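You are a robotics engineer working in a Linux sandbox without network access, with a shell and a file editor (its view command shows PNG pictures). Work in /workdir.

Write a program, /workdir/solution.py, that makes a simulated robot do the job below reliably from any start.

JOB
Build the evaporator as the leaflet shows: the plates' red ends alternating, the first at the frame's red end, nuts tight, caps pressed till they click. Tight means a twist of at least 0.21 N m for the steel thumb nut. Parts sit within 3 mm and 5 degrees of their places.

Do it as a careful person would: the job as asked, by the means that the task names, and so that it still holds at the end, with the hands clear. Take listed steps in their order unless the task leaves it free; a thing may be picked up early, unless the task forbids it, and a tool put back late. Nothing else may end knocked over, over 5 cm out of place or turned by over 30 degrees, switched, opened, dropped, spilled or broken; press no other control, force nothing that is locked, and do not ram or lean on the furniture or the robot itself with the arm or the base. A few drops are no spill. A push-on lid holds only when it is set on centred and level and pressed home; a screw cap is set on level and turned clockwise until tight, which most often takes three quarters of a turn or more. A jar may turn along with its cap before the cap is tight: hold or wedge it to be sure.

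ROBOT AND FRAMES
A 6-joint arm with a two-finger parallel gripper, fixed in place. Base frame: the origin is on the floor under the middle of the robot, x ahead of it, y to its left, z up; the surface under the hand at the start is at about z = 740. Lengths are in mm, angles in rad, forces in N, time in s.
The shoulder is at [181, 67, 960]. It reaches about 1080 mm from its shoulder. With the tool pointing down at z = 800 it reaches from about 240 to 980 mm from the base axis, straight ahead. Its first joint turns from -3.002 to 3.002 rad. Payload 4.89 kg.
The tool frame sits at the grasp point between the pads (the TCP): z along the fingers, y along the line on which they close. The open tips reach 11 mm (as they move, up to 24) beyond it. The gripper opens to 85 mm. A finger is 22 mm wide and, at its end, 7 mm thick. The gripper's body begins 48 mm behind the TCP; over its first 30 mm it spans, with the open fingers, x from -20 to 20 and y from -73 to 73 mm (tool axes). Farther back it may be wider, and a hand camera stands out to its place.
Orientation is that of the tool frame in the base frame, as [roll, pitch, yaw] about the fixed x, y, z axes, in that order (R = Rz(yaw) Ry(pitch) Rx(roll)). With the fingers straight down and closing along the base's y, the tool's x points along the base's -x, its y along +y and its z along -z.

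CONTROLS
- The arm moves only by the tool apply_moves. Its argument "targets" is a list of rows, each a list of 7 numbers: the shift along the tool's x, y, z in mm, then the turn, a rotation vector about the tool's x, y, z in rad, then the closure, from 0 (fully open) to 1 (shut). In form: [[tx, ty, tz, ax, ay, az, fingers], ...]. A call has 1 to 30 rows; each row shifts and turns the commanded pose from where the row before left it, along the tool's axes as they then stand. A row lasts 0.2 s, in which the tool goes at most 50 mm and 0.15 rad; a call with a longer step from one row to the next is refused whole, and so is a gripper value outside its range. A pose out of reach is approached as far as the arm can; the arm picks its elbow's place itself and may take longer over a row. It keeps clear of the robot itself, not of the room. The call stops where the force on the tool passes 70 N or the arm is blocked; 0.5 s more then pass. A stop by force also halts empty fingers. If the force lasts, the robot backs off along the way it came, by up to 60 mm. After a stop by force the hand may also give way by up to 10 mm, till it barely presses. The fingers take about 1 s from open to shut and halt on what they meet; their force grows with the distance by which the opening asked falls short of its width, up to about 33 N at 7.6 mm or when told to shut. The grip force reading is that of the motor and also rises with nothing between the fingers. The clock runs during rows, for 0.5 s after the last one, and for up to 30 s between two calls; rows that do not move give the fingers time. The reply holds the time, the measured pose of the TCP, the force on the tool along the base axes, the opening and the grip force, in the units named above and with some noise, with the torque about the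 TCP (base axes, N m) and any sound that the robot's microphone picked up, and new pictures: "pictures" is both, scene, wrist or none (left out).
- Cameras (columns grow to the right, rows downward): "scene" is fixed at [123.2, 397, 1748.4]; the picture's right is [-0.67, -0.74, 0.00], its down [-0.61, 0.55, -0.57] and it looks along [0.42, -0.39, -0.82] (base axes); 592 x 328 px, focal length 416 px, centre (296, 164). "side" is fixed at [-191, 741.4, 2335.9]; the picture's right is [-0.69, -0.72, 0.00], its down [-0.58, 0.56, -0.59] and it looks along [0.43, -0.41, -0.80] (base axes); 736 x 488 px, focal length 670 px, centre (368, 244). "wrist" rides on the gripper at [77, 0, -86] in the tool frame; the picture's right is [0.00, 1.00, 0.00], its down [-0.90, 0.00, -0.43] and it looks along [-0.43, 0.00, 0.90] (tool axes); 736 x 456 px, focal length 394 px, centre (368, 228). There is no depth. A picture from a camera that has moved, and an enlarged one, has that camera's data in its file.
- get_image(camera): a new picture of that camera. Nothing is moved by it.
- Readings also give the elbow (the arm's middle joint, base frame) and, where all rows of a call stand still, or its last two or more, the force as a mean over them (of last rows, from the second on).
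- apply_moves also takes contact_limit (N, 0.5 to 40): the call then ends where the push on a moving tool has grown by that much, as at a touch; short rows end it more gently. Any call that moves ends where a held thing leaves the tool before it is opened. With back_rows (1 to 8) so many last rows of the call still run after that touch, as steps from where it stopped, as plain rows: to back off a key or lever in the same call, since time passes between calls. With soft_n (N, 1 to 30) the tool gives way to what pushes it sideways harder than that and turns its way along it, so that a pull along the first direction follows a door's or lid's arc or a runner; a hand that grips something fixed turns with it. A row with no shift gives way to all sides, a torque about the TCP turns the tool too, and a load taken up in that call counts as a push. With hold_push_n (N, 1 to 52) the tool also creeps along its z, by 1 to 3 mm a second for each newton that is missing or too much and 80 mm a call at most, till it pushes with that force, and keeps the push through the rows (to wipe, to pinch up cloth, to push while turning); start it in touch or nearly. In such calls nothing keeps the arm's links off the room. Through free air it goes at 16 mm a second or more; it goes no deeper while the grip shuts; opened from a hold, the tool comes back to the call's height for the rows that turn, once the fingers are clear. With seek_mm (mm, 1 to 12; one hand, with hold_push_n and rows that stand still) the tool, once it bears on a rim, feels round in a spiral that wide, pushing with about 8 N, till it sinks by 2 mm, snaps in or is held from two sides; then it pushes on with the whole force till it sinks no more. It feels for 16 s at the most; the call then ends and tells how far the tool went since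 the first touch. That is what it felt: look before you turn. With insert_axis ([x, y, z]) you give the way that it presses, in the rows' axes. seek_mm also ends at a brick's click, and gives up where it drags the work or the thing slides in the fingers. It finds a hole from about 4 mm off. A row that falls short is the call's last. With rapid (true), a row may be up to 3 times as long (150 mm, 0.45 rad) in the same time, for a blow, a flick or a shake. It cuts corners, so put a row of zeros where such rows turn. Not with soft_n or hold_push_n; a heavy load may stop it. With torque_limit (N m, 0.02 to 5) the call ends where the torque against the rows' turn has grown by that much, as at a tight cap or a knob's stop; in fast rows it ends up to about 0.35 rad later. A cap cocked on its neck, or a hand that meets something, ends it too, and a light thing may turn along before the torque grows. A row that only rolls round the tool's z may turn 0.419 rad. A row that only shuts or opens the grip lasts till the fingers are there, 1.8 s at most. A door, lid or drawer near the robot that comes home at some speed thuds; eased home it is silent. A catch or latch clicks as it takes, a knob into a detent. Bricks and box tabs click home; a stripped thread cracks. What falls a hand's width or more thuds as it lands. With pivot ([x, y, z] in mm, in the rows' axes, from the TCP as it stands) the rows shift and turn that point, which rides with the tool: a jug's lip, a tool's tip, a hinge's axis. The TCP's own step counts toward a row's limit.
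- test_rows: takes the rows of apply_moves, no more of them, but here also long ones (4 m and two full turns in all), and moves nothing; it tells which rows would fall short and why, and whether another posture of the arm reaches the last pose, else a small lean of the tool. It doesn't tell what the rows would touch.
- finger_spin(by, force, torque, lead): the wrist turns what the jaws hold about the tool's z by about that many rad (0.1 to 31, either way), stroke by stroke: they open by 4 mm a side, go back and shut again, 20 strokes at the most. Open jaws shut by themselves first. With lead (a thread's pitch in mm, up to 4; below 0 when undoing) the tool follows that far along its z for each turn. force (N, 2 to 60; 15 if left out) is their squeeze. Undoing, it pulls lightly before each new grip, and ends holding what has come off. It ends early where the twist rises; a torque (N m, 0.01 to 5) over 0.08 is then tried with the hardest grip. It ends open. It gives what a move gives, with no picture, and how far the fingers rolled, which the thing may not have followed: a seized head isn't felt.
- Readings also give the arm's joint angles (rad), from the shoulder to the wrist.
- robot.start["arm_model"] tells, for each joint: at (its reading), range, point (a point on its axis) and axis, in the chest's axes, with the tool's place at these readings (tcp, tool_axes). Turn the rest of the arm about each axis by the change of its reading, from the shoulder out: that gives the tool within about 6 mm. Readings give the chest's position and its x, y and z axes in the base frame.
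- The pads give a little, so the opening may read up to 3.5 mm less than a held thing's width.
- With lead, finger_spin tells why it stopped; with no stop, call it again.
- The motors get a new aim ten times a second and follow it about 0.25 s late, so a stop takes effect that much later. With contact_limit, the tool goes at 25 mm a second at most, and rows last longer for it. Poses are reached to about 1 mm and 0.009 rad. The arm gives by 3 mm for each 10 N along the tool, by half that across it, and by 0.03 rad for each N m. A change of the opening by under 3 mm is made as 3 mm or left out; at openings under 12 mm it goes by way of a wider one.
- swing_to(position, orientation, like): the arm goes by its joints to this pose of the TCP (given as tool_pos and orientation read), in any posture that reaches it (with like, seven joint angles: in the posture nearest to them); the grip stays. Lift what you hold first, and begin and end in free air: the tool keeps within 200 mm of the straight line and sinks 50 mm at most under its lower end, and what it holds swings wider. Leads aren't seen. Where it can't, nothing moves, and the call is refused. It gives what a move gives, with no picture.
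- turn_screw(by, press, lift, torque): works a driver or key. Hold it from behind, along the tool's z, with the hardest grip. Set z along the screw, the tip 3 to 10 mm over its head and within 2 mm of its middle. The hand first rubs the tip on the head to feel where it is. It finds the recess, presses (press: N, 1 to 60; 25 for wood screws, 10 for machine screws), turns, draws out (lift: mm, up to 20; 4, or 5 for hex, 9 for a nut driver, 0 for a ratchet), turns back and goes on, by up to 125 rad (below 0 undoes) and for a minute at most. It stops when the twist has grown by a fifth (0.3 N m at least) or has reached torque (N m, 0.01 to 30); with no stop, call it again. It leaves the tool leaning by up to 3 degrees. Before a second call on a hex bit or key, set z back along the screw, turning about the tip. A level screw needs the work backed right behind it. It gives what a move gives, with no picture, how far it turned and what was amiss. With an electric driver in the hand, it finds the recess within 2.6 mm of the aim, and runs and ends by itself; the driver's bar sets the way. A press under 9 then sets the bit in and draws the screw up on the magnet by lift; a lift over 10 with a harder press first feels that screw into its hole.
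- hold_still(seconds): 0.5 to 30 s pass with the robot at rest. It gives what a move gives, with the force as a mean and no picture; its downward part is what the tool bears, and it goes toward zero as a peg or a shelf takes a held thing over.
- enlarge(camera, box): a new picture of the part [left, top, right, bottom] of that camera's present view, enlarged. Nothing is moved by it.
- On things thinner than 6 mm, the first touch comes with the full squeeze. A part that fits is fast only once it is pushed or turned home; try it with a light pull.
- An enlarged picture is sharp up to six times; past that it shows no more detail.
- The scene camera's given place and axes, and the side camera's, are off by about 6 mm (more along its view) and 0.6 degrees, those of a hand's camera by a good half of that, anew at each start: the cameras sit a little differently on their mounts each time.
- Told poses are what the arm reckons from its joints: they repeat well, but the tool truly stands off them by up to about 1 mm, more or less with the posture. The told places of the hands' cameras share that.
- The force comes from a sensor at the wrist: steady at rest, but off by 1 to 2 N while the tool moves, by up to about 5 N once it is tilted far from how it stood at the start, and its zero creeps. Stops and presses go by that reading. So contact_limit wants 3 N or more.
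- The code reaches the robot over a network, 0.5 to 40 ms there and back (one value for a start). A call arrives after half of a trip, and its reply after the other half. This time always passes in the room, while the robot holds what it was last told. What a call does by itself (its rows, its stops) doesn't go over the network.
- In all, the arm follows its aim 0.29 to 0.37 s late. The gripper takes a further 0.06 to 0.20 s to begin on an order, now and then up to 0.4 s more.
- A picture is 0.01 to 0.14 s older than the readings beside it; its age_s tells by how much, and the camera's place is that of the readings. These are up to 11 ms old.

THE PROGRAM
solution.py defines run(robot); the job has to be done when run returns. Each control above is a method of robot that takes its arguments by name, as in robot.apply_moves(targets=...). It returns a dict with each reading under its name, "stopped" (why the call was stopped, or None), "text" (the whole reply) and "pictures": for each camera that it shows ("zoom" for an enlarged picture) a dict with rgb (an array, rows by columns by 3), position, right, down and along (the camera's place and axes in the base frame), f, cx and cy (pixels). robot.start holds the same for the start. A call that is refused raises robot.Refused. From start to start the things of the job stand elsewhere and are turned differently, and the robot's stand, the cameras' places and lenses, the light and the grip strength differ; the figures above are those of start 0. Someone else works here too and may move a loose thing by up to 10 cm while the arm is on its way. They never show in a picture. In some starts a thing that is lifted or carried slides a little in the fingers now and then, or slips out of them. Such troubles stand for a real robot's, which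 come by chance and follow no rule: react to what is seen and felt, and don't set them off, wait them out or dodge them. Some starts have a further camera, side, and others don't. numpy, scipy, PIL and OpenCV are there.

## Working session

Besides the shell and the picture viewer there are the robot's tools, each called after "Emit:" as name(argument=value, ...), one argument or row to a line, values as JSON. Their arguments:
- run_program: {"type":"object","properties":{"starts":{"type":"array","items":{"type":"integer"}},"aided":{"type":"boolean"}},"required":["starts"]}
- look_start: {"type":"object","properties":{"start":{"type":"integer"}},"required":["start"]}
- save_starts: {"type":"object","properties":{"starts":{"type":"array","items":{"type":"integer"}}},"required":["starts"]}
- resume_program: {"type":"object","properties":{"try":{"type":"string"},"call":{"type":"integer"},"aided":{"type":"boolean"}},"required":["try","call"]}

Start 0 reads:
time_s: 0.0
tool_pos: [367.0, -277.5, 1077.9]
orientation: [3.141, 0.0, -3.141]
force: [0.0, 0.0, 0.0]
wrist_torque: [0.0, 0.0, 0.0]
finger_gap: 85.1
finger_force: 0.0
joint angles: [-1.065, -0.229, 0.0, 1.937, 1.709, 1.571, -1.065]
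elbow: [19.0, 87.9, 1373.9]
chest position: [-0.0, 0.1, 959.9]
chest axes: [[1.0, 0.0, 0.0], [0.0, 1.0, 0.0], [0.0, 0.0, 1.0]]
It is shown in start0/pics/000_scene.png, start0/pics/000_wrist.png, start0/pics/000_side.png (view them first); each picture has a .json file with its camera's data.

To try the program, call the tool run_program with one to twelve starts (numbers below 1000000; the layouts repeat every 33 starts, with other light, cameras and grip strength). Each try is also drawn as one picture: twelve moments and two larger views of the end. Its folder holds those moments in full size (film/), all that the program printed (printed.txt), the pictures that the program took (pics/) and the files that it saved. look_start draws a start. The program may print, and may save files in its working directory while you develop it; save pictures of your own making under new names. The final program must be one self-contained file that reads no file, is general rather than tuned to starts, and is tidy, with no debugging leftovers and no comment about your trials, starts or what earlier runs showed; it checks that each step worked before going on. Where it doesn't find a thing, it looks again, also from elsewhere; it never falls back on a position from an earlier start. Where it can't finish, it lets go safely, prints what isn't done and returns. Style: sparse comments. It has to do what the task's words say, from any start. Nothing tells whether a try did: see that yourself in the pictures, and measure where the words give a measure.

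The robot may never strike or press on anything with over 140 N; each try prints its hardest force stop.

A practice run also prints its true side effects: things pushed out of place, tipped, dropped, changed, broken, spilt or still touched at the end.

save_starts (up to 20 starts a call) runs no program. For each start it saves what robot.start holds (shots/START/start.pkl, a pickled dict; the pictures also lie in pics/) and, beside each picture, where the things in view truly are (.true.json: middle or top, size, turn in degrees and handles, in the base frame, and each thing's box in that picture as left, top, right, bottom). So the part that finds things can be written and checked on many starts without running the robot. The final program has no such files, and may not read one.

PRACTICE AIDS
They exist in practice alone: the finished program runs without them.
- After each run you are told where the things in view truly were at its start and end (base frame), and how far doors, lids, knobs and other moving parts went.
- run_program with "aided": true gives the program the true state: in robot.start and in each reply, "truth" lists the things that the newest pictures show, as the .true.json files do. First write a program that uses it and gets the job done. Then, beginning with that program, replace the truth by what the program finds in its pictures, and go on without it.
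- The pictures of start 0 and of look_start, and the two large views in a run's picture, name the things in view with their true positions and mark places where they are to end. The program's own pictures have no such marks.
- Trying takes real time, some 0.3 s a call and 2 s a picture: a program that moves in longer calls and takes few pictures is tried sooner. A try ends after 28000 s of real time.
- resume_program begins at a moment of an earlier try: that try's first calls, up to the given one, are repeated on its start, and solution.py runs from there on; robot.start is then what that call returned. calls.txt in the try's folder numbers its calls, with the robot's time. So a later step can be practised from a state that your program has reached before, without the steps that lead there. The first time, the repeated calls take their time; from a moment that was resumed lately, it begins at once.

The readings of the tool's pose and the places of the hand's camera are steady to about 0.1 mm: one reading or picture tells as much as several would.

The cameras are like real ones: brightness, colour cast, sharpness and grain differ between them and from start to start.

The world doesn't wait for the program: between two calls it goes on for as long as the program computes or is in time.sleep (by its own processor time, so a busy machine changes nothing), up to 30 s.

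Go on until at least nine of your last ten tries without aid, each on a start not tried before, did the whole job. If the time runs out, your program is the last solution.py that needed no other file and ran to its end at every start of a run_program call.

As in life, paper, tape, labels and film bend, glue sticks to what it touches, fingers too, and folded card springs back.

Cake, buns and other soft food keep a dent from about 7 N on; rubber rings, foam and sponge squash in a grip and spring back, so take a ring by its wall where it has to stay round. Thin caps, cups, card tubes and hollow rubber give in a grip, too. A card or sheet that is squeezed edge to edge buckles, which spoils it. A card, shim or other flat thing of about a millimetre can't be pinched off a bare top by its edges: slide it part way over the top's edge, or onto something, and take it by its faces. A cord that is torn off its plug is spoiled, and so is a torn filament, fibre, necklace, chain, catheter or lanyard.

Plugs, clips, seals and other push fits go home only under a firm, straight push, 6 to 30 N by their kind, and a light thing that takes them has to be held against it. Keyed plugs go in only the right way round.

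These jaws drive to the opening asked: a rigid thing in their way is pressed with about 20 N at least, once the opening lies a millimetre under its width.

```bash
cd /workdir && ls -laR . | head -50 && cat start0/pics/*.json
```

```text
.:
total 16
drwxr-xr-x  4 agent agent 4096 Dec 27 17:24 .
drwxr-xr-x 22 root  root  4096 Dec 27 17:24 ..
drwxr-xr-x  2 agent agent 4096 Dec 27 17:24 pics
drwxr-xr-x  3 agent agent 4096 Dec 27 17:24 start0

./pics:
total 8
drwxr-xr-x 2 agent agent 4096 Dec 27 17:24 .
drwxr-xr-x 4 agent agent 4096 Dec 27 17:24 ..

./start0:
total 12
drwxr-xr-x 3 agent agent 4096 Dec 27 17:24 .
drwxr-xr-x 4 agent agent 4096 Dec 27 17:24 ..
drwxr-xr-x 2 agent agent 4096 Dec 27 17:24 pics

./start0/pics:
total 1220
drwxr-xr-x 2 agent agent   4096 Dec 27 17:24 .
drwxr-xr-x 3 agent agent   4096 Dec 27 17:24 ..
-rw-r--r-- 1 agent agent    197 Jan  1  1970 000_scene.json
-rw-r--r-- 1 agent agent 328575 Jan  1  1970 000_scene.png
-rw-r--r-- 1 agent agent    194 Jan  1  1970 000_side.json
-rw-r--r-- 1 agent agent 487564 Jan  1  1970 000_side.png
-rw-r--r-- 1 agent agent    196 Jan  1  1970 000_wrist.json
-rw-r--r-- 1 agent agent 404021 Jan  1  1970 000_wrist.png
{"position": [123.2, 397.0, 1748.4], "right": [-0.6745, -0.7383, 0.0], "down": [-0.6052, 0.5529, -0.5728], "along": [0.4229, -0.3863, -0.8197], "f": 416.0, "cx": 296.0, "cy": 164.0, "age_s": 0.095}{"position": [-191.0, 741.4, 2335.9], "right": [-0.694, -0.72, 0.0], "down": [-0.5787, 0.5578, -0.595], "along": [0.4284, -0.4129, -0.8037], "f": 670.4, "cx": 368.0, "cy": 244.0, "age_s": 0.067}{"position": [290.9, -277.5, 1165.0], "right": [0.0025, 1.0, -0.0007], "down": [0.9026, -0.0019, 0.4304], "along": [0.4304, -0.0017, -0.9026], "f": 393.6, "cx": 368.0, "cy": 228.0, "age_s": 0.076}
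```

View /workdir/start0/pics/000_scene.png

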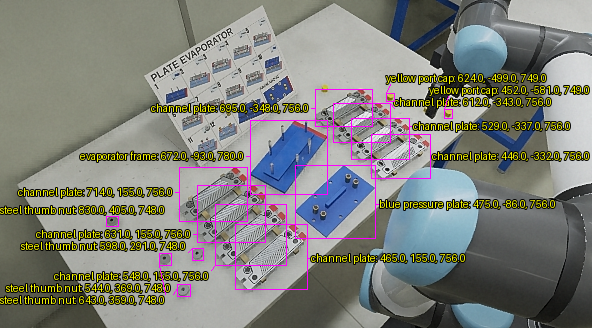

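View /workdir/start0/pics/000_wrist.png

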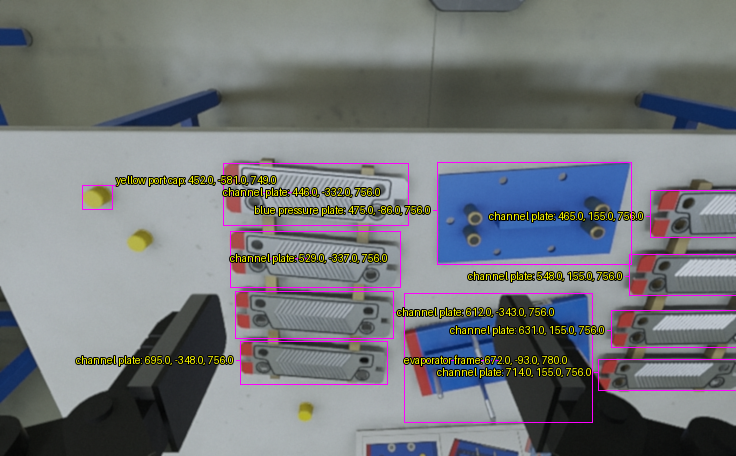

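View /workdir/start0/pics/000_side.png

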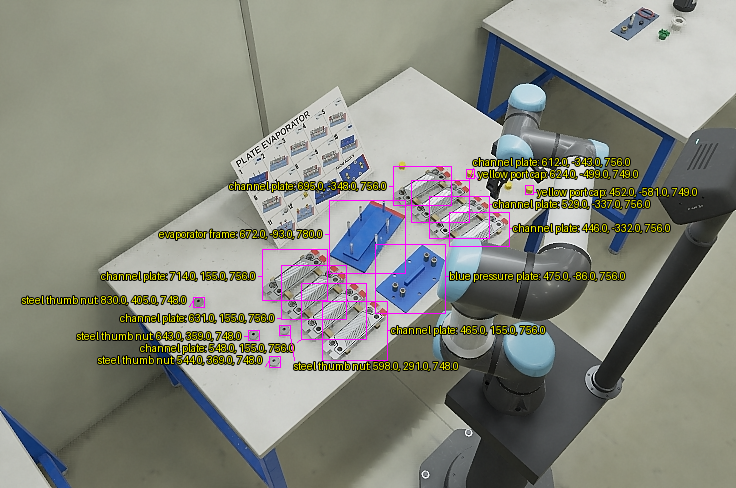

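Emit:
save_starts(
  starts=[0,1,2,3,4,5,6,7,8,9,10,11,12,13,14,15,16,17,18,19],
)

```text
shots/0: start.pkl, pics/000_scene.true.json, pics/000_wrist.true.json, pics/000_side.true.json
shots/1: start.pkl, pics/000_scene.true.json, pics/000_wrist.true.json, pics/000_side.true.json
shots/2: start.pkl, pics/000_scene.true.json, pics/000_wrist.true.json, pics/000_side.true.json
shots/3: start.pkl, pics/000_scene.true.json, pics/000_wrist.true.json, pics/000_side.true.json
shots/4: start.pkl, pics/000_scene.true.json, pics/000_wrist.true.json, pics/000_side.true.json
shots/5: start.pkl, pics/000_scene.true.json, pics/000_wrist.true.json, pics/000_side.true.json
shots/6: start.pkl, pics/000_scene.true.json, pics/000_wrist.true.json, pics/000_side.true.json
shots/7: start.pkl, pics/000_scene.true.json, pics/000_wrist.true.json, pics/000_side.true.json
shots/8: start.pkl, pics/000_scene.true.json, pics/000_wrist.true.json, pics/000_side.true.json
shots/9: start.pkl, pics/000_scene.true.json, pics/000_wrist.true.json, pics/000_side.true.json
shots/10: start.pkl, pics/000_scene.true.json, pics/000_wrist.true.json, pics/000_side.true.json
shots/11: start.pkl, pics/000_scene.true.json, pics/000_wrist.true.json, pics/000_side.true.json
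shots/12: start.pkl, pics/000_scene.true.json, pics/000_wrist.true.json, pics/000_side.true.json
shots/13: start.pkl, pics/000_scene.true.json, pics/000_wrist.true.json, pics/000_side.true.json
shots/14: start.pkl, pics/000_scene.true.json, pics/000_wrist.true.json, pics/000_side.true.json
shots/15: start.pkl, pics/000_scene.true.json, pics/000_wrist.true.json, pics/000_side.true.json
shots/16: start.pkl, pics/000_scene.true.json, pics/000_wrist.true.json, pics/000_side.true.json
shots/17: start.pkl, pics/000_scene.true.json, pics/000_wrist.true.json, pics/000_side.true.json
shots/18: start.pkl, pics/000_scene.true.json, pics/000_wrist.true.json, pics/000_side.true.json
shots/19: start.pkl, pics/000_scene.true.json, pics/000_wrist.true.json, pics/000_side.true.json
```

```bash
cd /workdir && nproc && free -g && python3 -c "import cv2, scipy, numpy, sys; print(cv2.__version__, scipy.__version__, numpy.__version__, sys.version)"; pip list 2>/dev/null
```

```text
2
               total        used        free      shared  buff/cache   available
Mem:               3           0           3           0           0           3
Swap:              0           0           0
4.12.0 1.16.1 2.3.5 3.13.15 (main, Aug  5 2026, 12:25:43) [GCC 15.3.0]
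```

Emit:
save_starts(
  starts=[20,21,22,23,24,25,26,27,28,29,30,31,32],
)

```text
shots/20: start.pkl, pics/000_scene.true.json, pics/000_wrist.true.json, pics/000_side.true.json
shots/21: start.pkl, pics/000_scene.true.json, pics/000_wrist.true.json, pics/000_side.true.json
shots/22: start.pkl, pics/000_scene.true.json, pics/000_wrist.true.json, pics/000_side.true.json
shots/23: start.pkl, pics/000_scene.true.json, pics/000_wrist.true.json, pics/000_side.true.json
shots/24: start.pkl, pics/000_scene.true.json, pics/000_wrist.true.json, pics/000_side.true.json
shots/25: start.pkl, pics/000_scene.true.json, pics/000_wrist.true.json, pics/000_side.true.json
shots/26: start.pkl, pics/000_scene.true.json, pics/000_wrist.true.json, pics/000_side.true.json
shots/27: start.pkl, pics/000_scene.true.json, pics/000_wrist.true.json, pics/000_side.true.json
shots/28: start.pkl, pics/000_scene.true.json, pics/000_wrist.true.json, pics/000_side.true.json
shots/29: start.pkl, pics/000_scene.true.json, pics/000_wrist.true.json, pics/000_side.true.json
shots/30: start.pkl, pics/000_scene.true.json, pics/000_wrist.true.json, pics/000_side.true.json
shots/31: start.pkl, pics/000_scene.true.json, pics/000_wrist.true.json, pics/000_side.true.json
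shots/32: start.pkl, pics/000_scene.true.json, pics/000_wrist.true.json, pics/000_side.true.json
```

```bash
cd /workdir && ls shots/0 shots/0/pics && cat shots/0/pics/000_side.true.json && python3 -c "
import pickle
d=pickle.load(open('shots/0/start.pkl','rb'))
for k,v in d.items():
    if k=='pictures':
        for c,p in v.items(): print(c,{a:(b if a!='rgb' else b.shape) for a,b in p.items()})
    else: print(k,repr(v))
"
```

```text
shots/0:
pics
start.pkl

shots/0/pics:
000_scene.json
000_scene.png
000_scene.true.json
000_side.json
000_side.png
000_side.true.json
000_wrist.json
000_wrist.png
000_wrist.true.json
{"time_s": 0.0, "things": [{"name": "evaporator frame", "centre": [672.0, -93.0, 780.0], "size": [240.0, 120.0, 81.0], "yaw": -75.0, "tilt": 0, "foot_top_z": [740.0, 821.0], "box": [329, 200, 405, 273]}, {"name": "channel plate", "centre": [465.0, 155.0, 756.0], "size": [200.0, 56.0, 4.0], "yaw": -89.0, "tilt": 0, "foot_top_z": [754.0, 758.0], "box": [322, 301, 387, 360]}, {"name": "channel plate", "centre": [446.0, -332.0, 756.0], "size": [200.0, 56.0, 4.0], "yaw": -95.0, "tilt": 0, "foot_top_z": [754.0, 758.0], "box": [449, 212, 509, 246]}, {"name": "channel plate", "centre": [548.0, 155.0, 756.0], "size": [200.0, 56.0, 4.0], "yaw": -89.0, "tilt": 0, "foot_top_z": [754.0, 758.0], "box": [301, 283, 366, 339]}, {"name": "channel plate", "centre": [529.0, -337.0, 756.0], "size": [200.0, 56.0, 4.0], "yaw": -96.0, "tilt": 0, "foot_top_z": [754.0, 758.0], "box": [429, 196, 489, 238]}, {"name": "channel plate", "centre": [631.0, 155.0, 756.0], "size": [200.0, 56.0, 4.0], "yaw": -89.0, "tilt": 0, "foot_top_z": [754.0, 758.0], "box": [281, 265, 346, 319]}, {"name": "channel plate", "centre": [612.0, -343.0, 756.0], "size": [200.0, 56.0, 4.0], "yaw": -95.0, "tilt":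 0, "foot_top_z": [754.0, 758.0], "box": [411, 180, 469, 222]}, {"name": "channel plate", "centre": [714.0, 155.0, 756.0], "size": [200.0, 56.0, 4.0], "yaw": -89.0, "tilt": 0, "foot_top_z": [754.0, 758.0], "box": [262, 249, 327, 300]}, {"name": "channel plate", "centre": [695.0, -348.0, 756.0], "size": [200.0, 56.0, 4.0], "yaw": -96.0, "tilt": 0, "foot_top_z": [754.0, 758.0], "box": [393, 166, 451, 205]}, {"name": "blue pressure plate", "centre": [475.0, -86.0, 756.0], "size": [210.0, 114.0, 32.0], "yaw": -86.0, "tilt": 0, "foot_top_z": [740.0, 772.0], "box": [375, 244, 445, 313]}, {"name": "steel thumb nut", "centre": [544.0, 369.0, 748.0], "size": [28.0, 27.0, 15.0], "yaw": -76.0, "tilt": 0, "foot_top_z": [740.0, 755.0], "box": [269, 356, 280, 367]}, {"name": "steel thumb nut", "centre": [598.0, 291.0, 748.0], "size": [28.0, 27.0, 15.0], "yaw": -84.0, "tilt": 0, "foot_top_z": [740.0, 755.0], "box": [279, 325, 290, 335]}, {"name": "steel thumb nut", "centre": [643.0, 359.0, 748.0], "size": [28.0, 27.0, 15.0], "yaw": -44.0, "tilt": 0, "foot_top_z": [740.0, 755.0], "box": [248, 330, 259, 340]}, {"name": "steel thumb nut", "centre": [830.0, 405.0, 748.0], "size": [28.0, 27.0, 15.0], "yaw": -66.0, "tilt": 0, "foot_top_z": [740.0, 755.0], "box": [193, 297, 204, 307]}, {"name": "yellow port cap", "centre": [452.0, -581.0, 749.0], "size": [22.0, 22.0, 18.0], "yaw": 139.0, "tilt": 0, "foot_top_z": [740.0, 758.0], "box": [525, 185, 533, 194]}, {"name": "yellow port cap", "centre": [624.0, -499.0, 749.0], "size": [22.0, 22.0, 18.0], "yaw": -95.0, "tilt": 0, "foot_top_z": [740.0, 758.0], "box": [466, 169, 474, 178]}]}stopped None
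text 'time_s: 0.0\ntool_pos: [367.0, -277.5, 1077.9]\norientation: [3.141, 0.0, -3.141]\nforce: [0.0, 0.0, 0.0]\nwrist_torque: [0.0, 0.0, 0.0]\nfinger_gap: 85.1\nfinger_force: 0.0\njoint angles: [-1.065, -0.229, 0.0, 1.937, 1.709, 1.571, -1.065]\nelbow: [19.0, 87.9, 1373.9]\nchest position: [-0.0, 0.1, 959.9]\nchest axes: [[1.0, 0.0, 0.0], [0.0, 1.0, 0.0], [0.0, 0.0, 1.0]]'
time_s 0.0
tool_pos [367.0, -277.5, 1077.9]
orientation [3.141, 0.0, -3.141]
force [0.0, 0.0, 0.0]
wrist_torque [0.0, 0.0, 0.0]
finger_gap 85.1
finger_force 0.0
joint angles [-1.065, -0.229, 0.0, 1.937, 1.709, 1.571, -1.065]
elbow [19.0, 87.9, 1373.9]
chest position [-0.0, 0.1, 959.9]
chest axes [[1.0, 0.0, 0.0], [0.0, 1.0, 0.0], [0.0, 0.0, 1.0]]
scene {'position': array([ 123.2,  397. , 1748.4]), 'right': array([-0.6745, -0.7383,  0.    ]), 'down': array([-0.6052,  0.5529, -0.5728]), 'along': array([ 0.4229, -0.3863, -0.8197]), 'f': 416.0, 'cx': 296.0, 'cy': 164.0, 'age_s': 0.095, 'rgb': (328, 592, 3)}
wrist {'position': array([ 290.9, -277.5, 1165. ]), 'right': array([ 2.5e-03,  1.0e+00, -7.0e-04]), 'down': array([ 0.9026, -0.0019,  0.4304]), 'along': array([ 0.4304, -0.0017, -0.9026]), 'f': 393.6, 'cx': 368.0, 'cy': 228.0, 'age_s': 0.076, 'rgb': (456, 736, 3)}
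side {'position': array([-191. ,  741.4, 2335.9]), 'right': array([-0.694, -0.72 ,  0.   ]), 'down': array([-0.5787,  0.5578, -0.595 ]), 'along': array([ 0.4284, -0.4129, -0.8037]), 'f': 670.4, 'cx': 368.0, 'cy': 244.0, 'age_s': 0.067, 'rgb': (488, 736, 3)}
arm_model {'at': [-1.06448, -0.22951, 0.0, 1.93766, 1.70833, 1.57115, -1.06395], 'range': [[-2.96706, 2.96706], [-1.65806, 1.95477], [0.0, 0.0], [0.03491, 2.86234], [-1.15192, 4.76475], [-2.96706, 2.96706], [-3.05433, 3.05433]], 'point': [[60.0, 0.0, 0.0], [180.7, 66.9, 0.0], [180.7, 66.9, 0.0], [19.2, 87.9, 413.9], [207.6, -251.6, 360.2], [318.6, -190.0, 360.2], [367.1, -277.5, 260.2]], 'axis': [[0.0, 0.0, 1.0], [0.8745, 0.485, 0.0], [0.0, 0.0, 0.0], [0.8745, 0.485, 0.0], [-0.8745, -0.485, 0.0], [-0.485, 0.8745, -0.0001], [-0.0003, -0.0003, -1.0]], 'slides': [False, False, False, False, False, False, False], 'tcp': [367.1, -277.6, 118.1], 'tool_axes': [[-1.0, 0.0005, 0.0003], [0.0005, 1.0, -0.0003], [-0.0003, -0.0003, -1.0]]}
```

```bash
cd /workdir && cat > dump.py <<'E'
import pickle, json, glob
for s in range(33):
    d=pickle.load(open(f'shots/{s}/start.pkl','rb'))
    th={}
    for f in glob.glob(f'shots/{s}/pics/*.true.json'):
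        for t in json.load(open(f))['things']:
            th[(t['name'],tuple(t['centre']))]=t
    print('==',s,d['tool_pos'],d['orientation'],d['chest position'],list(d['pictures']),round(d['pictures']['wrist']['f']),d['pictures']['scene']['position'])
    names=sorted(set(k[0] for k in th))
    for n in names:
        L=[t for k,t in th.items() if k[0]==n]
        print('  ',n,L[0]['size'],L[0]['foot_top_z'],[(int(t['centre'][0]),int(t['centre'][1]),int(t['yaw'])) for t in L])
E
python3 dump.py
```

```text
== 0 [367.0, -277.5, 1077.9] [3.141, 0.0, -3.141] [-0.0, 0.1, 959.9] ['scene', 'wrist', 'side'] 394 [ 123.2  397.  1748.4]
   blue pressure plate [210.0, 114.0, 32.0] [740.0, 772.0] [(475, -86, -86)]
   channel plate [200.0, 56.0, 4.0] [754.0, 758.0] [(465, 155, -89), (446, -332, -95), (548, 155, -89), (529, -337, -96), (631, 155, -89), (612, -343, -95), (714, 155, -89), (695, -348, -96)]
   evaporator frame [240.0, 120.0, 81.0] [740.0, 821.0] [(672, -93, -75)]
   steel thumb nut [28.0, 27.0, 15.0] [740.0, 755.0] [(544, 369, -76), (598, 291, -84), (643, 359, -44), (830, 405, -66)]
   yellow port cap [22.0, 22.0, 18.0] [740.0, 758.0] [(452, -581, 139), (624, -499, -95)]
== 1 [548.7, -238.6, 1070.6] [3.141, 0.002, -3.142] [-0.1, -0.0, 959.9] ['scene', 'wrist', 'side'] 394 [-336.3 -649.  1569.6]
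   blue pressure plate [210.0, 114.0, 32.0] [740.0, 772.0] [(315, -475, 62)]
   channel plate [200.0, 56.0, 4.0] [754.0, 758.0] [(485, -210, -135), (120, -614, -137), (543, -270, -136), (179, -673, -138), (600, -330, -135), (237, -733, -137), (658, -389, -136), (295, -792, -138)]
   evaporator frame [240.0, 120.0, 81.0] [740.0, 821.0] [(447, -580, -138)]
   steel thumb nut [28.0, 27.0, 15.0] [740.0, 755.0] [(605, -99, 99), (657, -179, 173), (719, -220, 28), (788, -267, 114)]
   yellow port cap [22.0, 22.0, 18.0] [740.0, 758.0] [(-9, -739, -94), (9, -687, 134)]
== 2 [566.3, -271.5, 999.0] [-3.141, 0.0, -3.142] [0.0, -0.0, 960.0] ['scene', 'wrist', 'side'] 394 [-295.8 -638.1 1587.5]
   blue pressure plate [210.0, 114.0, 32.0] [740.0, 772.0] [(306, -406, -135)]
   channel plate [200.0, 56.0, 4.0] [754.0, 758.0] [(509, -219, -134), (155, -599, -131), (568, -278, -134), (219, -652, -132), (626, -337, -134), (283, -705, -131), (685, -395, -134), (347, -758, -132)]
   evaporator frame [240.0, 120.0, 81.0] [740.0, 821.0] [(455, -512, 43)]
   steel thumb nut [28.0, 27.0, 15.0] [740.0, 755.0] [(738, -135, 167), (721, -239, 59), (811, -183, 170), (855, -366, -107)]
   yellow port cap [22.0, 22.0, 18.0] [740.0, 758.0] [(15, -722, -17), (83, -758, 155)]
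== 3 [253.3, -439.2, 987.3] [3.141, 0.0, 3.141] [-0.0, 0.0, 960.1] ['scene', 'wrist', 'side'] 394 [ 212.6 -296.4 1873.5]
   blue pressure plate [210.0, 114.0, 32.0] [740.0, 772.0] [(395, -482, -126)]
   channel plate [200.0, 56.0, 4.0] [754.0, 758.0] [(518, -261, -124), (172, -618, -135), (585, -309, -125), (232, -676, -136), (653, -358, -124), (291, -734, -135), (720, -406, -125), (351, -791, -136)]
   evaporator frame [240.0, 120.0, 81.0] [740.0, 821.0] [(522, -605, -138)]
   steel thumb nut [28.0, 27.0, 15.0] [740.0, 755.0] [(735, -207, 125), (921, -257, 107), (795, -245, -72), (877, -483, -134)]
   yellow port cap [22.0, 22.0, 18.0] [740.0, 758.0] [(144, -863, -160), (205, -831, -116)]
== 4 [-38.8, -559.3, 1033.2] [3.141, 0.0, 3.141] [-0.1, 0.0, 959.9] ['scene', 'wrist', 'side'] 394 [ 437.7  497.  1419.6]
   blue pressure plate [210.0, 114.0, 32.0] [740.0, 772.0] [(374, -352, 41)]
   channel plate [200.0, 56.0, 4.0] [754.0, 758.0] [(510, -134, -133), (146, -484, -138), (569, -193, -134), (202, -544, -139), (628, -251, -133), (259, -605, -138), (687, -309, -134), (316, -666, -139)]
   evaporator frame [240.0, 120.0, 81.0] [740.0, 821.0] [(474, -464, -139)]
   steel thumb nut [28.0, 27.0, 15.0] [740.0, 755.0] [(678, -48, -47), (762, -184, -34), (826, -246, 108), (935, -224, -34)]
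   yellow port cap [22.0, 22.0, 18.0] [740.0, 758.0] [(140, -672, -49), (111, -780, -66)]
== 5 [563.5, -298.2, 1022.3] [3.141, -0.002, 3.14] [-0.1, 0.2, 960.0] ['scene', 'wrist', 'side'] 394 [-272.5 -673.4 1648. ]
   blue pressure plate [210.0, 114.0, 32.0] [740.0, 772.0] [(359, -395, -135)]
   channel plate [200.0, 56.0, 4.0] [754.0, 758.0] [(511, -217, -132), (145, -571, -136), (571, -274, -133), (203, -630, -137), (632, -331, -132), (261, -689, -136), (692, -388, -133), (320, -748, -137)]
   evaporator frame [240.0, 120.0, 81.0] [740.0, 821.0] [(463, -546, -127)]
   steel thumb nut [28.0, 27.0, 15.0] [740.0, 755.0] [(638, -50, 66), (712, -174, 5), (888, -247, -96), (866, -402, -179)]
   yellow port cap [22.0, 22.0, 18.0] [740.0, 758.0] [(149, -763, 153), (80, -843, -24)]
== 6 [348.1, -288.4, 1084.5] [-3.141, 0.0, -3.14] [0.2, 0.1, 960.1] ['scene', 'wrist', 'side'] 394 [-418.2 -928.5 1748.6]
   blue pressure plate [210.0, 114.0, 32.0] [740.0, 772.0] [(371, -301, -129)]
   channel plate [200.0, 56.0, 4.0] [754.0, 758.0] [(539, -96, -134), (209, -491, -143), (597, -156, -135), (261, -556, -144), (655, -216, -134), (313, -621, -143), (712, -275, -135), (364, -686, -144)]
   evaporator frame [240.0, 120.0, 81.0] [740.0, 821.0] [(501, -438, -147)]
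   steel thumb nut [28.0, 27.0, 15.0] [740.0, 755.0] [(742, 21, -95), (708, -46, 68), (830, -182, -94), (798, -377, -143)]
   yellow port cap [22.0, 22.0, 18.0] [740.0, 758.0] [(117, -626, -68), (139, -739, -76)]
== 7 [557.0, -220.2, 1023.8] [3.142, 0.002, -3.14] [-0.1, 0.1, 960.3] ['scene', 'wrist', 'side'] 394 [-215.5 -357.2 1692.3]
   blue pressure plate [210.0, 114.0, 32.0] [740.0, 772.0] [(362, -402, -131)]
   channel plate [200.0, 56.0, 4.0] [754.0, 758.0] [(545, -215, -137), (132, -601, -133), (601, -277, -138), (194, -656, -134), (656, -338, -137), (256, -712, -133), (711, -400, -138), (318, -767, -134)]
   evaporator frame [240.0, 120.0, 81.0] [740.0, 821.0] [(494, -548, -144)]
   steel thumb nut [28.0, 27.0, 15.0] [740.0, 755.0] [(676, -129, -71), (803, -170, -79), (712, -176, -142), (861, -298, 146)]
   yellow port cap [22.0, 22.0, 18.0] [740.0, 758.0] [(-7, -739, 140), (77, -847, -122)]
== 8 [489.7, -410.1, 1070.7] [3.142, 0.0, 3.141] [0.2, -0.1, 959.9] ['scene', 'wrist', 'side'] 394 [-582.3 -674.2 1711.5]
   blue pressure plate [210.0, 114.0, 32.0] [740.0, 772.0] [(441, -422, -131)]
   channel plate [200.0, 56.0, 4.0] [754.0, 758.0] [(588, -216, -125), (199, -561, -138), (655, -265, -126), (256, -621, -139), (722, -314, -125), (313, -682, -138), (789, -363, -126), (370, -742, -139)]
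   evaporator frame [240.0, 120.0, 81.0] [740.0, 821.0] [(544, -544, -126)]
   steel thumb nut [28.0, 27.0, 15.0] [740.0, 755.0] [(821, -110, 134), (721, -88, -144), (875, -228, 171), (844, -503, -69)]
   yellow port cap [22.0, 22.0, 18.0] [740.0, 758.0] [(208, -771, 80), (90, -790, -138)]
== 9 [633.9, 19.7, 991.7] [-3.141, 0.0, 3.141] [0.1, -0.1, 960.2] ['scene', 'wrist', 'side'] 394 [-407.4 -474.2 1929. ]
   blue pressure plate [210.0, 114.0, 32.0] [740.0, 772.0] [(512, -285, -142)]
   channel plate [200.0, 56.0, 4.0] [754.0, 758.0] [(685, -61, -141), (272, -449, -134), (736, -126, -142), (332, -506, -135), (787, -192, -141), (392, -563, -134), (838, -257, -142), (453, -621, -135)]
   evaporator frame [240.0, 120.0, 81.0] [740.0, 821.0] [(632, -413, -127)]
   steel thumb nut [28.0, 27.0, 15.0] [740.0, 755.0] [(902, 58, 140), (829, 49, -8), (909, -12, -46), (890, -100, 3)]
   yellow port cap [22.0, 22.0, 18.0] [740.0, 758.0] [(156, -578, -64), (255, -675, -131)]
== 10 [216.5, -418.5, 1064.4] [-3.142, 0.0, -3.142] [-0.0, -0.1, 959.9] ['scene', 'wrist', 'side'] 394 [ 571.2  717.8 1767.1]
   blue pressure plate [210.0, 114.0, 32.0] [740.0, 772.0] [(448, -263, -135)]
   channel plate [200.0, 56.0, 4.0] [754.0, 758.0] [(639, -125, -124), (239, -492, -135), (706, -173, -125), (299, -550, -136), (773, -222, -124), (358, -608, -135), (840, -271, -125), (418, -665, -136)]
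   evaporator frame [240.0, 120.0, 81.0] [740.0, 821.0] [(600, -440, -133)]
   steel thumb nut [28.0, 27.0, 15.0] [740.0, 755.0] [(715, 7, -151), (810, 26, 119), (892, -29, -172), (1006, -123, 107)]
   yellow port cap [22.0, 22.0, 18.0] [740.0, 758.0] [(233, -694, -144), (123, -572, 52)]
== 11 [487.9, -86.7, 1036.9] [-3.142, 0.0, -3.138] [0.1, 0.0, 960.0] ['scene', 'wrist', 'side'] 394 [-305.5 -533.1 1999.9]
   blue pressure plate [210.0, 114.0, 32.0] [740.0, 772.0] [(398, -423, -146)]
   channel plate [200.0, 56.0, 4.0] [754.0, 758.0] [(576, -245, -122), (227, -598, -133), (645, -291, -123), (289, -654, -134), (714, -337, -122), (350, -710, -133), (784, -383, -123), (411, -766, -134)]
   evaporator frame [240.0, 120.0, 81.0] [740.0, 821.0] [(536, -534, -122)]
   steel thumb nut [28.0, 27.0, 15.0] [740.0, 755.0] [(799, -78, 84), (792, -170, 123), (934, -303, -104), (999, -291, 136)]
   yellow port cap [22.0, 22.0, 18.0] [740.0, 758.0] [(250, -859, 67), (236, -799, -4)]
== 12 [323.0, -455.0, 1066.8] [-3.14, -0.002, -3.142] [0.2, 0.1, 959.9] ['scene', 'wrist', 'side'] 394 [-460.5 -856.3 1765.9]
   blue pressure plate [210.0, 114.0, 32.0] [740.0, 772.0] [(482, -494, -137)]
   channel plate [200.0, 56.0, 4.0] [754.0, 758.0] [(663, -319, -130), (272, -674, -125), (725, -374, -131), (341, -720, -126), (787, -429, -130), (410, -766, -125), (849, -484, -131), (479, -812, -126)]
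   evaporator frame [240.0, 120.0, 81.0] [740.0, 821.0] [(593, -582, -133)]
   steel thumb nut [28.0, 27.0, 15.0] [740.0, 755.0] [(905, -268, 80), (815, -142, 41), (862, -304, 77), (1026, -415, -51)]
   yellow port cap [22.0, 22.0, 18.0] [740.0, 758.0] [(177, -864, 44), (330, -875, -148)]
== 13 [445.2, -227.5, 994.4] [3.141, 0.0, -3.141] [-0.1, 0.1, 960.3] ['scene', 'wrist', 'side'] 394 [ 826.1  484.2 1874.4]
   blue pressure plate [210.0, 114.0, 32.0] [740.0, 772.0] [(407, -298, -138)]
   channel plate [200.0, 56.0, 4.0] [754.0, 758.0] [(611, -97, -134), (191, -444, -133), (669, -156, -135), (253, -499, -134), (728, -216, -134), (315, -554, -133), (786, -275, -135), (377, -609, -134)]
   evaporator frame [240.0, 120.0, 81.0] [740.0, 821.0] [(560, -392, -135)]
   steel thumb nut [28.0, 27.0, 15.0] [740.0, 755.0] [(697, 39, -9), (728, -11, -44), (871, -158, -118), (899, -347, 45)]
   yellow port cap [22.0, 22.0, 18.0] [740.0, 758.0] [(140, -605, 85), (273, -745, -29)]
== 14 [395.9, -389.9, 1061.8] [-3.141, 0.0, -3.14] [-0.0, -0.1, 959.9] ['scene', 'wrist', 'side'] 394 [-747.5 -826.1 1673.3]
   blue pressure plate [210.0, 114.0, 32.0] [740.0, 772.0] [(304, -400, -118)]
   channel plate [200.0, 56.0, 4.0] [754.0, 758.0] [(484, -201, -135), (97, -527, -136), (542, -261, -136), (156, -586, -137), (599, -322, -135), (214, -645, -136), (656, -382, -136), (273, -704, -137)]
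   evaporator frame [240.0, 120.0, 81.0] [740.0, 821.0] [(446, -520, -147)]
   steel thumb nut [28.0, 27.0, 15.0] [740.0, 755.0] [(605, -44, -158), (730, -236, -6), (688, -148, 180), (810, -123, -11)]
   yellow port cap [22.0, 22.0, 18.0] [740.0, 758.0] [(96, -733, -71), (106, -828, -115)]
== 15 [592.7, -80.8, 1023.7] [-3.142, 0.0, 3.141] [0.0, -0.1, 960.1] ['scene', 'wrist', 'side'] 394 [-258.2 -545.3 1507. ]
   blue pressure plate [210.0, 114.0, 32.0] [740.0, 772.0] [(455, -326, -138)]
   channel plate [200.0, 56.0, 4.0] [754.0, 758.0] [(661, -82, -144), (266, -481, -146), (707, -151, -145), (313, -549, -147), (754, -219, -144), (360, -618, -146), (801, -288, -145), (407, -686, -147)]
   evaporator frame [240.0, 120.0, 81.0] [740.0, 821.0] [(566, -420, -134)]
   steel thumb nut [28.0, 27.0, 15.0] [740.0, 755.0] [(939, -39, -22), (848, -19, -137), (886, -59, -56), (923, -403, -135)]
   yellow port cap [22.0, 22.0, 18.0] [740.0, 758.0] [(92, -633, 151), (214, -738, 131)]
== 16 [44.8, -587.1, 1004.0] [3.141, 0.0, 3.141] [-0.0, -0.2, 959.9] ['scene', 'wrist', 'side'] 394 [ 266.8 -222.6 1861.3]
   blue pressure plate [210.0, 114.0, 32.0] [740.0, 772.0] [(485, -454, -141)]
   channel plate [200.0, 56.0, 4.0] [754.0, 758.0] [(651, -219, -133), (284, -615, -128), (709, -278, -134), (350, -666, -129), (768, -336, -133), (416, -716, -128), (827, -395, -134), (482, -766, -129)]
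   evaporator frame [240.0, 120.0, 81.0] [740.0, 821.0] [(627, -544, -130)]
   steel thumb nut [28.0, 27.0, 15.0] [740.0, 755.0] [(826, -184, -92), (883, -127, -8), (901, -242, -37), (955, -201, -110)]
   yellow port cap [22.0, 22.0, 18.0] [740.0, 758.0] [(213, -909, 144), (273, -899, 144)]
== 17 [-15.6, -570.0, 1018.9] [-3.141, 0.0, 3.141] [-0.1, 0.1, 960.0] ['scene', 'wrist', 'side'] 394 [-324.5 -958.4 1874.6]
   blue pressure plate [210.0, 114.0, 32.0] [740.0, 772.0] [(419, -427, -138)]
   channel plate [200.0, 56.0, 4.0] [754.0, 758.0] [(587, -193, -137), (224, -598, -132), (642, -255, -138), (287, -652, -133), (697, -317, -137), (349, -707, -132), (752, -379, -138), (412, -761, -133)]
   evaporator frame [240.0, 120.0, 81.0] [740.0, 821.0] [(550, -548, -138)]
   steel thumb nut [28.0, 27.0, 15.0] [740.0, 755.0] [(747, -151, 0), (774, -73, 140), (800, -181, -133), (865, -428, 166)]
   yellow port cap [22.0, 22.0, 18.0] [740.0, 758.0] [(137, -706, 115), (90, -786, -68)]
== 18 [15.2, -624.7, 1057.0] [-3.142, 0.0, -3.141] [-0.1, -0.0, 959.9] ['scene', 'wrist', 'side'] 394 [ 818.1  283.7 1427.6]
   blue pressure plate [210.0, 114.0, 32.0] [740.0, 772.0] [(430, -470, -133)]
   channel plate [200.0, 56.0, 4.0] [754.0, 758.0] [(600, -292, -136), (219, -650, -136), (656, -353, -137), (278, -709, -137), (712, -414, -136), (337, -768, -136), (768, -476, -137), (396, -826, -137)]
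   evaporator frame [240.0, 120.0, 81.0] [740.0, 821.0] [(545, -623, -148)]
   steel thumb nut [28.0, 27.0, 15.0] [740.0, 755.0] [(859, -292, 109), (761, -159, 37), (794, -301, -36), (974, -370, -160)]
   yellow port cap [22.0, 22.0, 18.0] [740.0, 758.0] [(125, -837, 57), (167, -812, -76)]
== 19 [489.1, -142.2, 1076.5] [3.14, -0.001, -3.14] [0.1, 0.1, 960.1] ['scene', 'wrist', 'side'] 394 [-285.8 -527.5 1532.3]
   blue pressure plate [210.0, 114.0, 32.0] [740.0, 772.0] [(435, -291, -131)]
   channel plate [200.0, 56.0, 4.0] [754.0, 758.0] [(595, -96, -130), (215, -482, -130), (657, -151, -131), (279, -534, -131), (720, -206, -130), (344, -587, -130), (782, -261, -131), (408, -639, -131)]
   evaporator frame [240.0, 120.0, 81.0] [740.0, 821.0] [(585, -421, 41)]
   steel thumb nut [28.0, 27.0, 15.0] [740.0, 755.0] [(754, 75, 174), (778, -26, -81), (878, -116, -27), (938, -162, 160)]
   yellow port cap [22.0, 22.0, 18.0] [740.0, 758.0] [(155, -714, 124), (198, -643, -9)]
== 20 [94.3, -632.8, 1026.8] [-3.141, 0.0, -3.14] [-0.0, -0.2, 960.1] ['scene', 'wrist', 'side'] 394 [ 781.1  505.  1738.9]
   blue pressure plate [210.0, 114.0, 32.0] [740.0, 772.0] [(379, -476, -128)]
   channel plate [200.0, 56.0, 4.0] [754.0, 758.0] [(529, -235, -132), (150, -638, -125), (589, -292, -133), (219, -685, -126), (649, -349, -132), (287, -731, -125), (710, -406, -133), (356, -778, -126)]
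   evaporator frame [240.0, 120.0, 81.0] [740.0, 821.0] [(533, -597, -133)]
   steel thumb nut [28.0, 27.0, 15.0] [740.0, 755.0] [(723, -160, -113), (758, -196, -49), (873, -425, 52), (829, -222, 173)]
   yellow port cap [22.0, 22.0, 18.0] [740.0, 758.0] [(46, -756, -96), (106, -786, -110)]
== 21 [315.9, -415.8, 992.5] [3.142, 0.0, -3.142] [0.2, 0.0, 960.0] ['scene', 'wrist', 'side'] 394 [1101.2  557.6 1638. ]
   blue pressure plate [210.0, 114.0, 32.0] [740.0, 772.0] [(381, -344, -138)]
   channel plate [200.0, 56.0, 4.0] [754.0, 758.0] [(579, -128, -136), (215, -515, -133), (635, -189, -137), (277, -571, -134), (692, -250, -136), (338, -627, -133), (748, -311, -137), (400, -682, -134)]
   evaporator frame [240.0, 120.0, 81.0] [740.0, 821.0] [(539, -463, -150)]
   steel thumb nut [28.0, 27.0, 15.0] [740.0, 755.0] [(725, 38, 74), (746, -83, -15), (842, -174, -17), (914, -167, 74)]
   yellow port cap [22.0, 22.0, 18.0] [740.0, 758.0] [(112, -610, -79), (228, -749, -47)]
== 22 [377.4, -362.1, 1019.4] [-3.14, 0.0, -3.138] [0.2, 0.2, 959.8] ['scene', 'wrist', 'side'] 394 [ 606.   707.7 1658.3]
   blue pressure plate [210.0, 114.0, 32.0] [740.0, 772.0] [(477, -394, 38)]
   channel plate [200.0, 56.0, 4.0] [754.0, 758.0] [(632, -196, -123), (255, -552, -135), (700, -243, -124), (315, -610, -136), (769, -290, -123), (374, -668, -135), (838, -337, -124), (434, -725, -136)]
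   evaporator frame [240.0, 120.0, 81.0] [740.0, 821.0] [(583, -529, -138)]
   steel thumb nut [28.0, 27.0, 15.0] [740.0, 755.0] [(793, -24, 42), (741, -94, -52), (888, -117, 78), (985, -388, 12)]
   yellow port cap [22.0, 22.0, 18.0] [740.0, 758.0] [(132, -616, -44), (129, -713, 53)]
== 23 [550.4, -218.7, 1082.5] [-3.142, 0.0, -3.14] [0.0, 0.2, 960.1] ['scene', 'wrist', 'side'] 394 [ 385.1  438.9 1458.8]
   blue pressure plate [210.0, 114.0, 32.0] [740.0, 772.0] [(357, -322, -141)]
   channel plate [200.0, 56.0, 4.0] [754.0, 758.0] [(522, -106, -134), (127, -522, -130), (581, -164, -135), (192, -575, -131), (640, -223, -134), (256, -627, -130), (698, -282, -135), (320, -679, -131)]
   evaporator frame [240.0, 120.0, 81.0] [740.0, 821.0] [(461, -465, -134)]
   steel thumb nut [28.0, 27.0, 15.0] [740.0, 755.0] [(677, -14, -56), (726, -54, -91), (806, -116, 49), (916, -312, 63)]
   yellow port cap [22.0, 22.0, 18.0] [740.0, 758.0] [(-61, -683, -169), (36, -767, -21)]
== 24 [556.1, -80.7, 1030.1] [3.138, 0.003, 3.14] [0.1, -0.0, 959.9] ['scene', 'wrist', 'side'] 394 [-292.2 -521.6 1994.4]
   blue pressure plate [210.0, 114.0, 32.0] [740.0, 772.0] [(453, -419, -129)]
   channel plate [200.0, 56.0, 4.0] [754.0, 758.0] [(649, -205, -122), (272, -565, -140), (719, -250, -123), (327, -627, -141), (788, -296, -122), (381, -690, -140), (858, -341, -123), (436, -753, -141)]
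   evaporator frame [240.0, 120.0, 81.0] [740.0, 821.0] [(600, -537, -132)]
   steel thumb nut [28.0, 27.0, 15.0] [740.0, 755.0] [(837, -116, 140), (897, -152, -160), (991, -224, -15), (1040, -346, -36)]
   yellow port cap [22.0, 22.0, 18.0] [740.0, 758.0] [(209, -833, 59), (304, -852, -159)]
== 25 [382.7, -348.2, 1026.4] [-3.14, 0.0, -3.14] [0.2, 0.0, 960.1] ['scene', 'wrist', 'side'] 394 [-485.5 -554.5 1416. ]
   blue pressure plate [210.0, 114.0, 32.0] [740.0, 772.0] [(324, -422, -148)]
   channel plate [200.0, 56.0, 4.0] [754.0, 758.0] [(501, -191, -129), (149, -580, -136), (564, -245, -130), (207, -638, -137), (627, -299, -129), (266, -697, -136), (690, -353, -130), (325, -756, -137)]
   evaporator frame [240.0, 120.0, 81.0] [740.0, 821.0] [(476, -538, -145)]
   steel thumb nut [28.0, 27.0, 15.0] [740.0, 755.0] [(610, -82, -111), (662, -152, -134), (784, -130, 32), (787, -228, 3)]
   yellow port cap [22.0, 22.0, 18.0] [740.0, 758.0] [(103, -729, -54), (192, -860, -83)]
== 26 [149.2, -421.7, 1043.9] [-3.141, 0.0, 3.142] [0.1, 0.2, 959.9] ['scene', 'wrist', 'side'] 394 [ 748.2  360.3 2015.7]
   blue pressure plate [210.0, 114.0, 32.0] [740.0, 772.0] [(577, -402, -133)]
   channel plate [200.0, 56.0, 4.0] [754.0, 758.0] [(691, -187, -131), (337, -535, -137), (752, -243, -132), (395, -595, -138), (814, -299, -131), (452, -655, -137), (875, -355, -132), (510, -715, -138)]
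   evaporator frame [240.0, 120.0, 81.0] [740.0, 821.0] [(676, -525, -139)]
   steel thumb nut [28.0, 27.0, 15.0] [740.0, 755.0] [(844, -122, -11), (952, -96, 69), (902, -164, -161), (981, -256, -145)]
   yellow port cap [22.0, 22.0, 18.0] [740.0, 758.0] [(159, -685, -165), (276, -682, 173)]
== 27 [403.9, -372.0, 1031.9] [-3.141, 0.0, -3.14] [0.1, -0.0, 960.2] ['scene', 'wrist', 'side'] 394 [-506.8 -568.2 1435.2]
   blue pressure plate [210.0, 114.0, 32.0] [740.0, 772.0] [(290, -402, -136)]
   channel plate [200.0, 56.0, 4.0] [754.0, 758.0] [(499, -181, -135), (116, -551, -136), (556, -242, -136), (174, -610, -137), (612, -302, -135), (233, -669, -136), (669, -363, -136), (291, -728, -137)]
   evaporator frame [240.0, 120.0, 81.0] [740.0, 821.0] [(427, -498, -131)]
   steel thumb nut [28.0, 27.0, 15.0] [740.0, 755.0] [(678, -167, -110), (662, -89, 42), (737, -90, -155), (810, -145, 40)]
   yellow port cap [22.0, 22.0, 18.0] [740.0, 758.0] [(54, -701, 104), (-29, -713, 38)]
== 28 [431.5, -243.6, 1052.8] [3.14, 0.0, -3.141] [0.1, 0.2, 960.1] ['scene', 'wrist', 'side'] 394 [-453.  -659.1 1822.3]
   blue pressure plate [210.0, 114.0, 32.0] [740.0, 772.0] [(433, -472, -137)]
   channel plate [200.0, 56.0, 4.0] [754.0, 758.0] [(601, -248, -134), (255, -615, -136), (660, -307, -135), (313, -674, -137), (718, -367, -134), (372, -733, -136), (776, -426, -135), (431, -791, -137)]
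   evaporator frame [240.0, 120.0, 81.0] [740.0, 821.0] [(556, -556, -135)]
   steel thumb nut [28.0, 27.0, 15.0] [740.0, 755.0] [(846, -279, -48), (784, -195, -164), (862, -185, 127), (992, -400, -32)]
   yellow port cap [22.0, 22.0, 18.0] [740.0, 758.0] [(187, -738, 83), (119, -754, -108)]
== 29 [217.6, -463.7, 1030.5] [3.14, 0.0, -3.141] [0.0, 0.1, 960.1] ['scene', 'wrist', 'side'] 394 [ 503.9  303.6 1464.7]
   blue pressure plate [210.0, 114.0, 32.0] [740.0, 772.0] [(285, -395, -138)]
   channel plate [200.0, 56.0, 4.0] [754.0, 758.0] [(424, -190, -131), (61, -607, -134), (485, -246, -132), (122, -664, -135), (546, -302, -131), (183, -720, -134), (608, -358, -132), (243, -777, -135)]
   evaporator frame [240.0, 120.0, 81.0] [740.0, 821.0] [(390, -535, -151)]
   steel thumb nut [28.0, 27.0, 15.0] [740.0, 755.0] [(562, -112, 132), (637, -197, -4), (746, -206, -154), (783, -461, 71)]
   yellow port cap [22.0, 22.0, 18.0] [740.0, 758.0] [(52, -823, -129), (23, -790, -106)]
== 30 [324.6, -459.0, 1066.5] [3.14, 0.0, 3.141] [0.2, 0.0, 960.0] ['scene', 'wrist', 'side'] 394 [   7.5 -954.2 1603.7]
   blue pressure plate [210.0, 114.0, 32.0] [740.0, 772.0] [(477, -381, -134)]
   channel plate [200.0, 56.0, 4.0] [754.0, 758.0] [(630, -195, -134), (297, -543, -140), (689, -254, -135), (352, -606, -141), (747, -313, -134), (406, -668, -140), (805, -373, -135), (461, -731, -141)]
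   evaporator frame [240.0, 120.0, 81.0] [740.0, 821.0] [(604, -524, -137)]
   steel thumb nut [28.0, 27.0, 15.0] [740.0, 755.0] [(721, -87, -110), (806, -131, -101), (923, -295, 82), (1006, -391, -144)]
   yellow port cap [22.0, 22.0, 18.0] [740.0, 758.0] [(155, -658, -98), (208, -707, 43)]
== 31 [-49.8, -558.2, 999.4] [3.141, 0.0, 3.141] [-0.2, 0.1, 960.1] ['scene', 'wrist', 'side'] 394 [-205.6 -678.7 1684.3]
   blue pressure plate [210.0, 114.0, 32.0] [740.0, 772.0] [(363, -320, -138)]
   channel plate [200.0, 56.0, 4.0] [754.0, 758.0] [(529, -141, -134), (142, -548, -124), (587, -201, -135), (211, -593, -125), (645, -261, -134), (280, -639, -124), (703, -320, -135), (350, -685, -125)]
   evaporator frame [240.0, 120.0, 81.0] [740.0, 821.0] [(460, -450, 50)]
   steel thumb nut [28.0, 27.0, 15.0] [740.0, 755.0] [(630, 7, 145), (817, -107, 9), (678, -72, 156), (781, -188, 147)]
   yellow port cap [22.0, 22.0, 18.0] [740.0, 758.0] [(85, -716, 151), (48, -658, -72)]
== 32 [594.6, -114.6, 1041.1] [3.141, 0.0, -3.142] [0.0, -0.2, 960.0] ['scene', 'wrist', 'side'] 394 [-129.7 -709.5 1583.6]
   blue pressure plate [210.0, 114.0, 32.0] [740.0, 772.0] [(483, -392, -133)]
   channel plate [200.0, 56.0, 4.0] [754.0, 758.0] [(640, -206, -123), (290, -580, -136), (708, -253, -124), (349, -638, -137), (776, -300, -123), (408, -697, -136), (844, -347, -124), (466, -756, -137)]
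   evaporator frame [240.0, 120.0, 81.0] [740.0, 821.0] [(608, -551, -146)]
   steel thumb nut [28.0, 27.0, 15.0] [740.0, 755.0] [(791, -70, 81), (825, -109, -139), (934, -189, 65), (1008, -173, 96)]
   yellow port cap [22.0, 22.0, 18.0] [740.0, 758.0] [(291, -782, 57), (353, -856, 167)]
```

```bash
cd /workdir && cat > mont.py <<'E'
import pickle, cv2, numpy as np, sys
def get(s,c):
    d=pickle.load(open(f'shots/{s}/start.pkl','rb'))
    return d['pictures'][c]['rgb'][:,:,::-1]
c=sys.argv[1]; ss=[int(a) for a in sys.argv[2:]]
ims=[cv2.resize(get(s,c),(736,488)) if c!='wrist' else get(s,c).copy() for s in ss]
for im,s in zip(ims,ss): cv2.putText(im,str(s),(5,20),0,0.7,(0,0,255),2)
rows=[np.hstack(ims[i:i+2]) for i in range(0,len(ims),2)]
cv2.imwrite('m.png',np.vstack(rows))
E
python3 mont.py side 0 1 2 3 4 5 && cp m.png m1.png && python3 mont.py scene 0 1 2 3 4 5 && cp m.png m2.png
```

```text
(no output)
```

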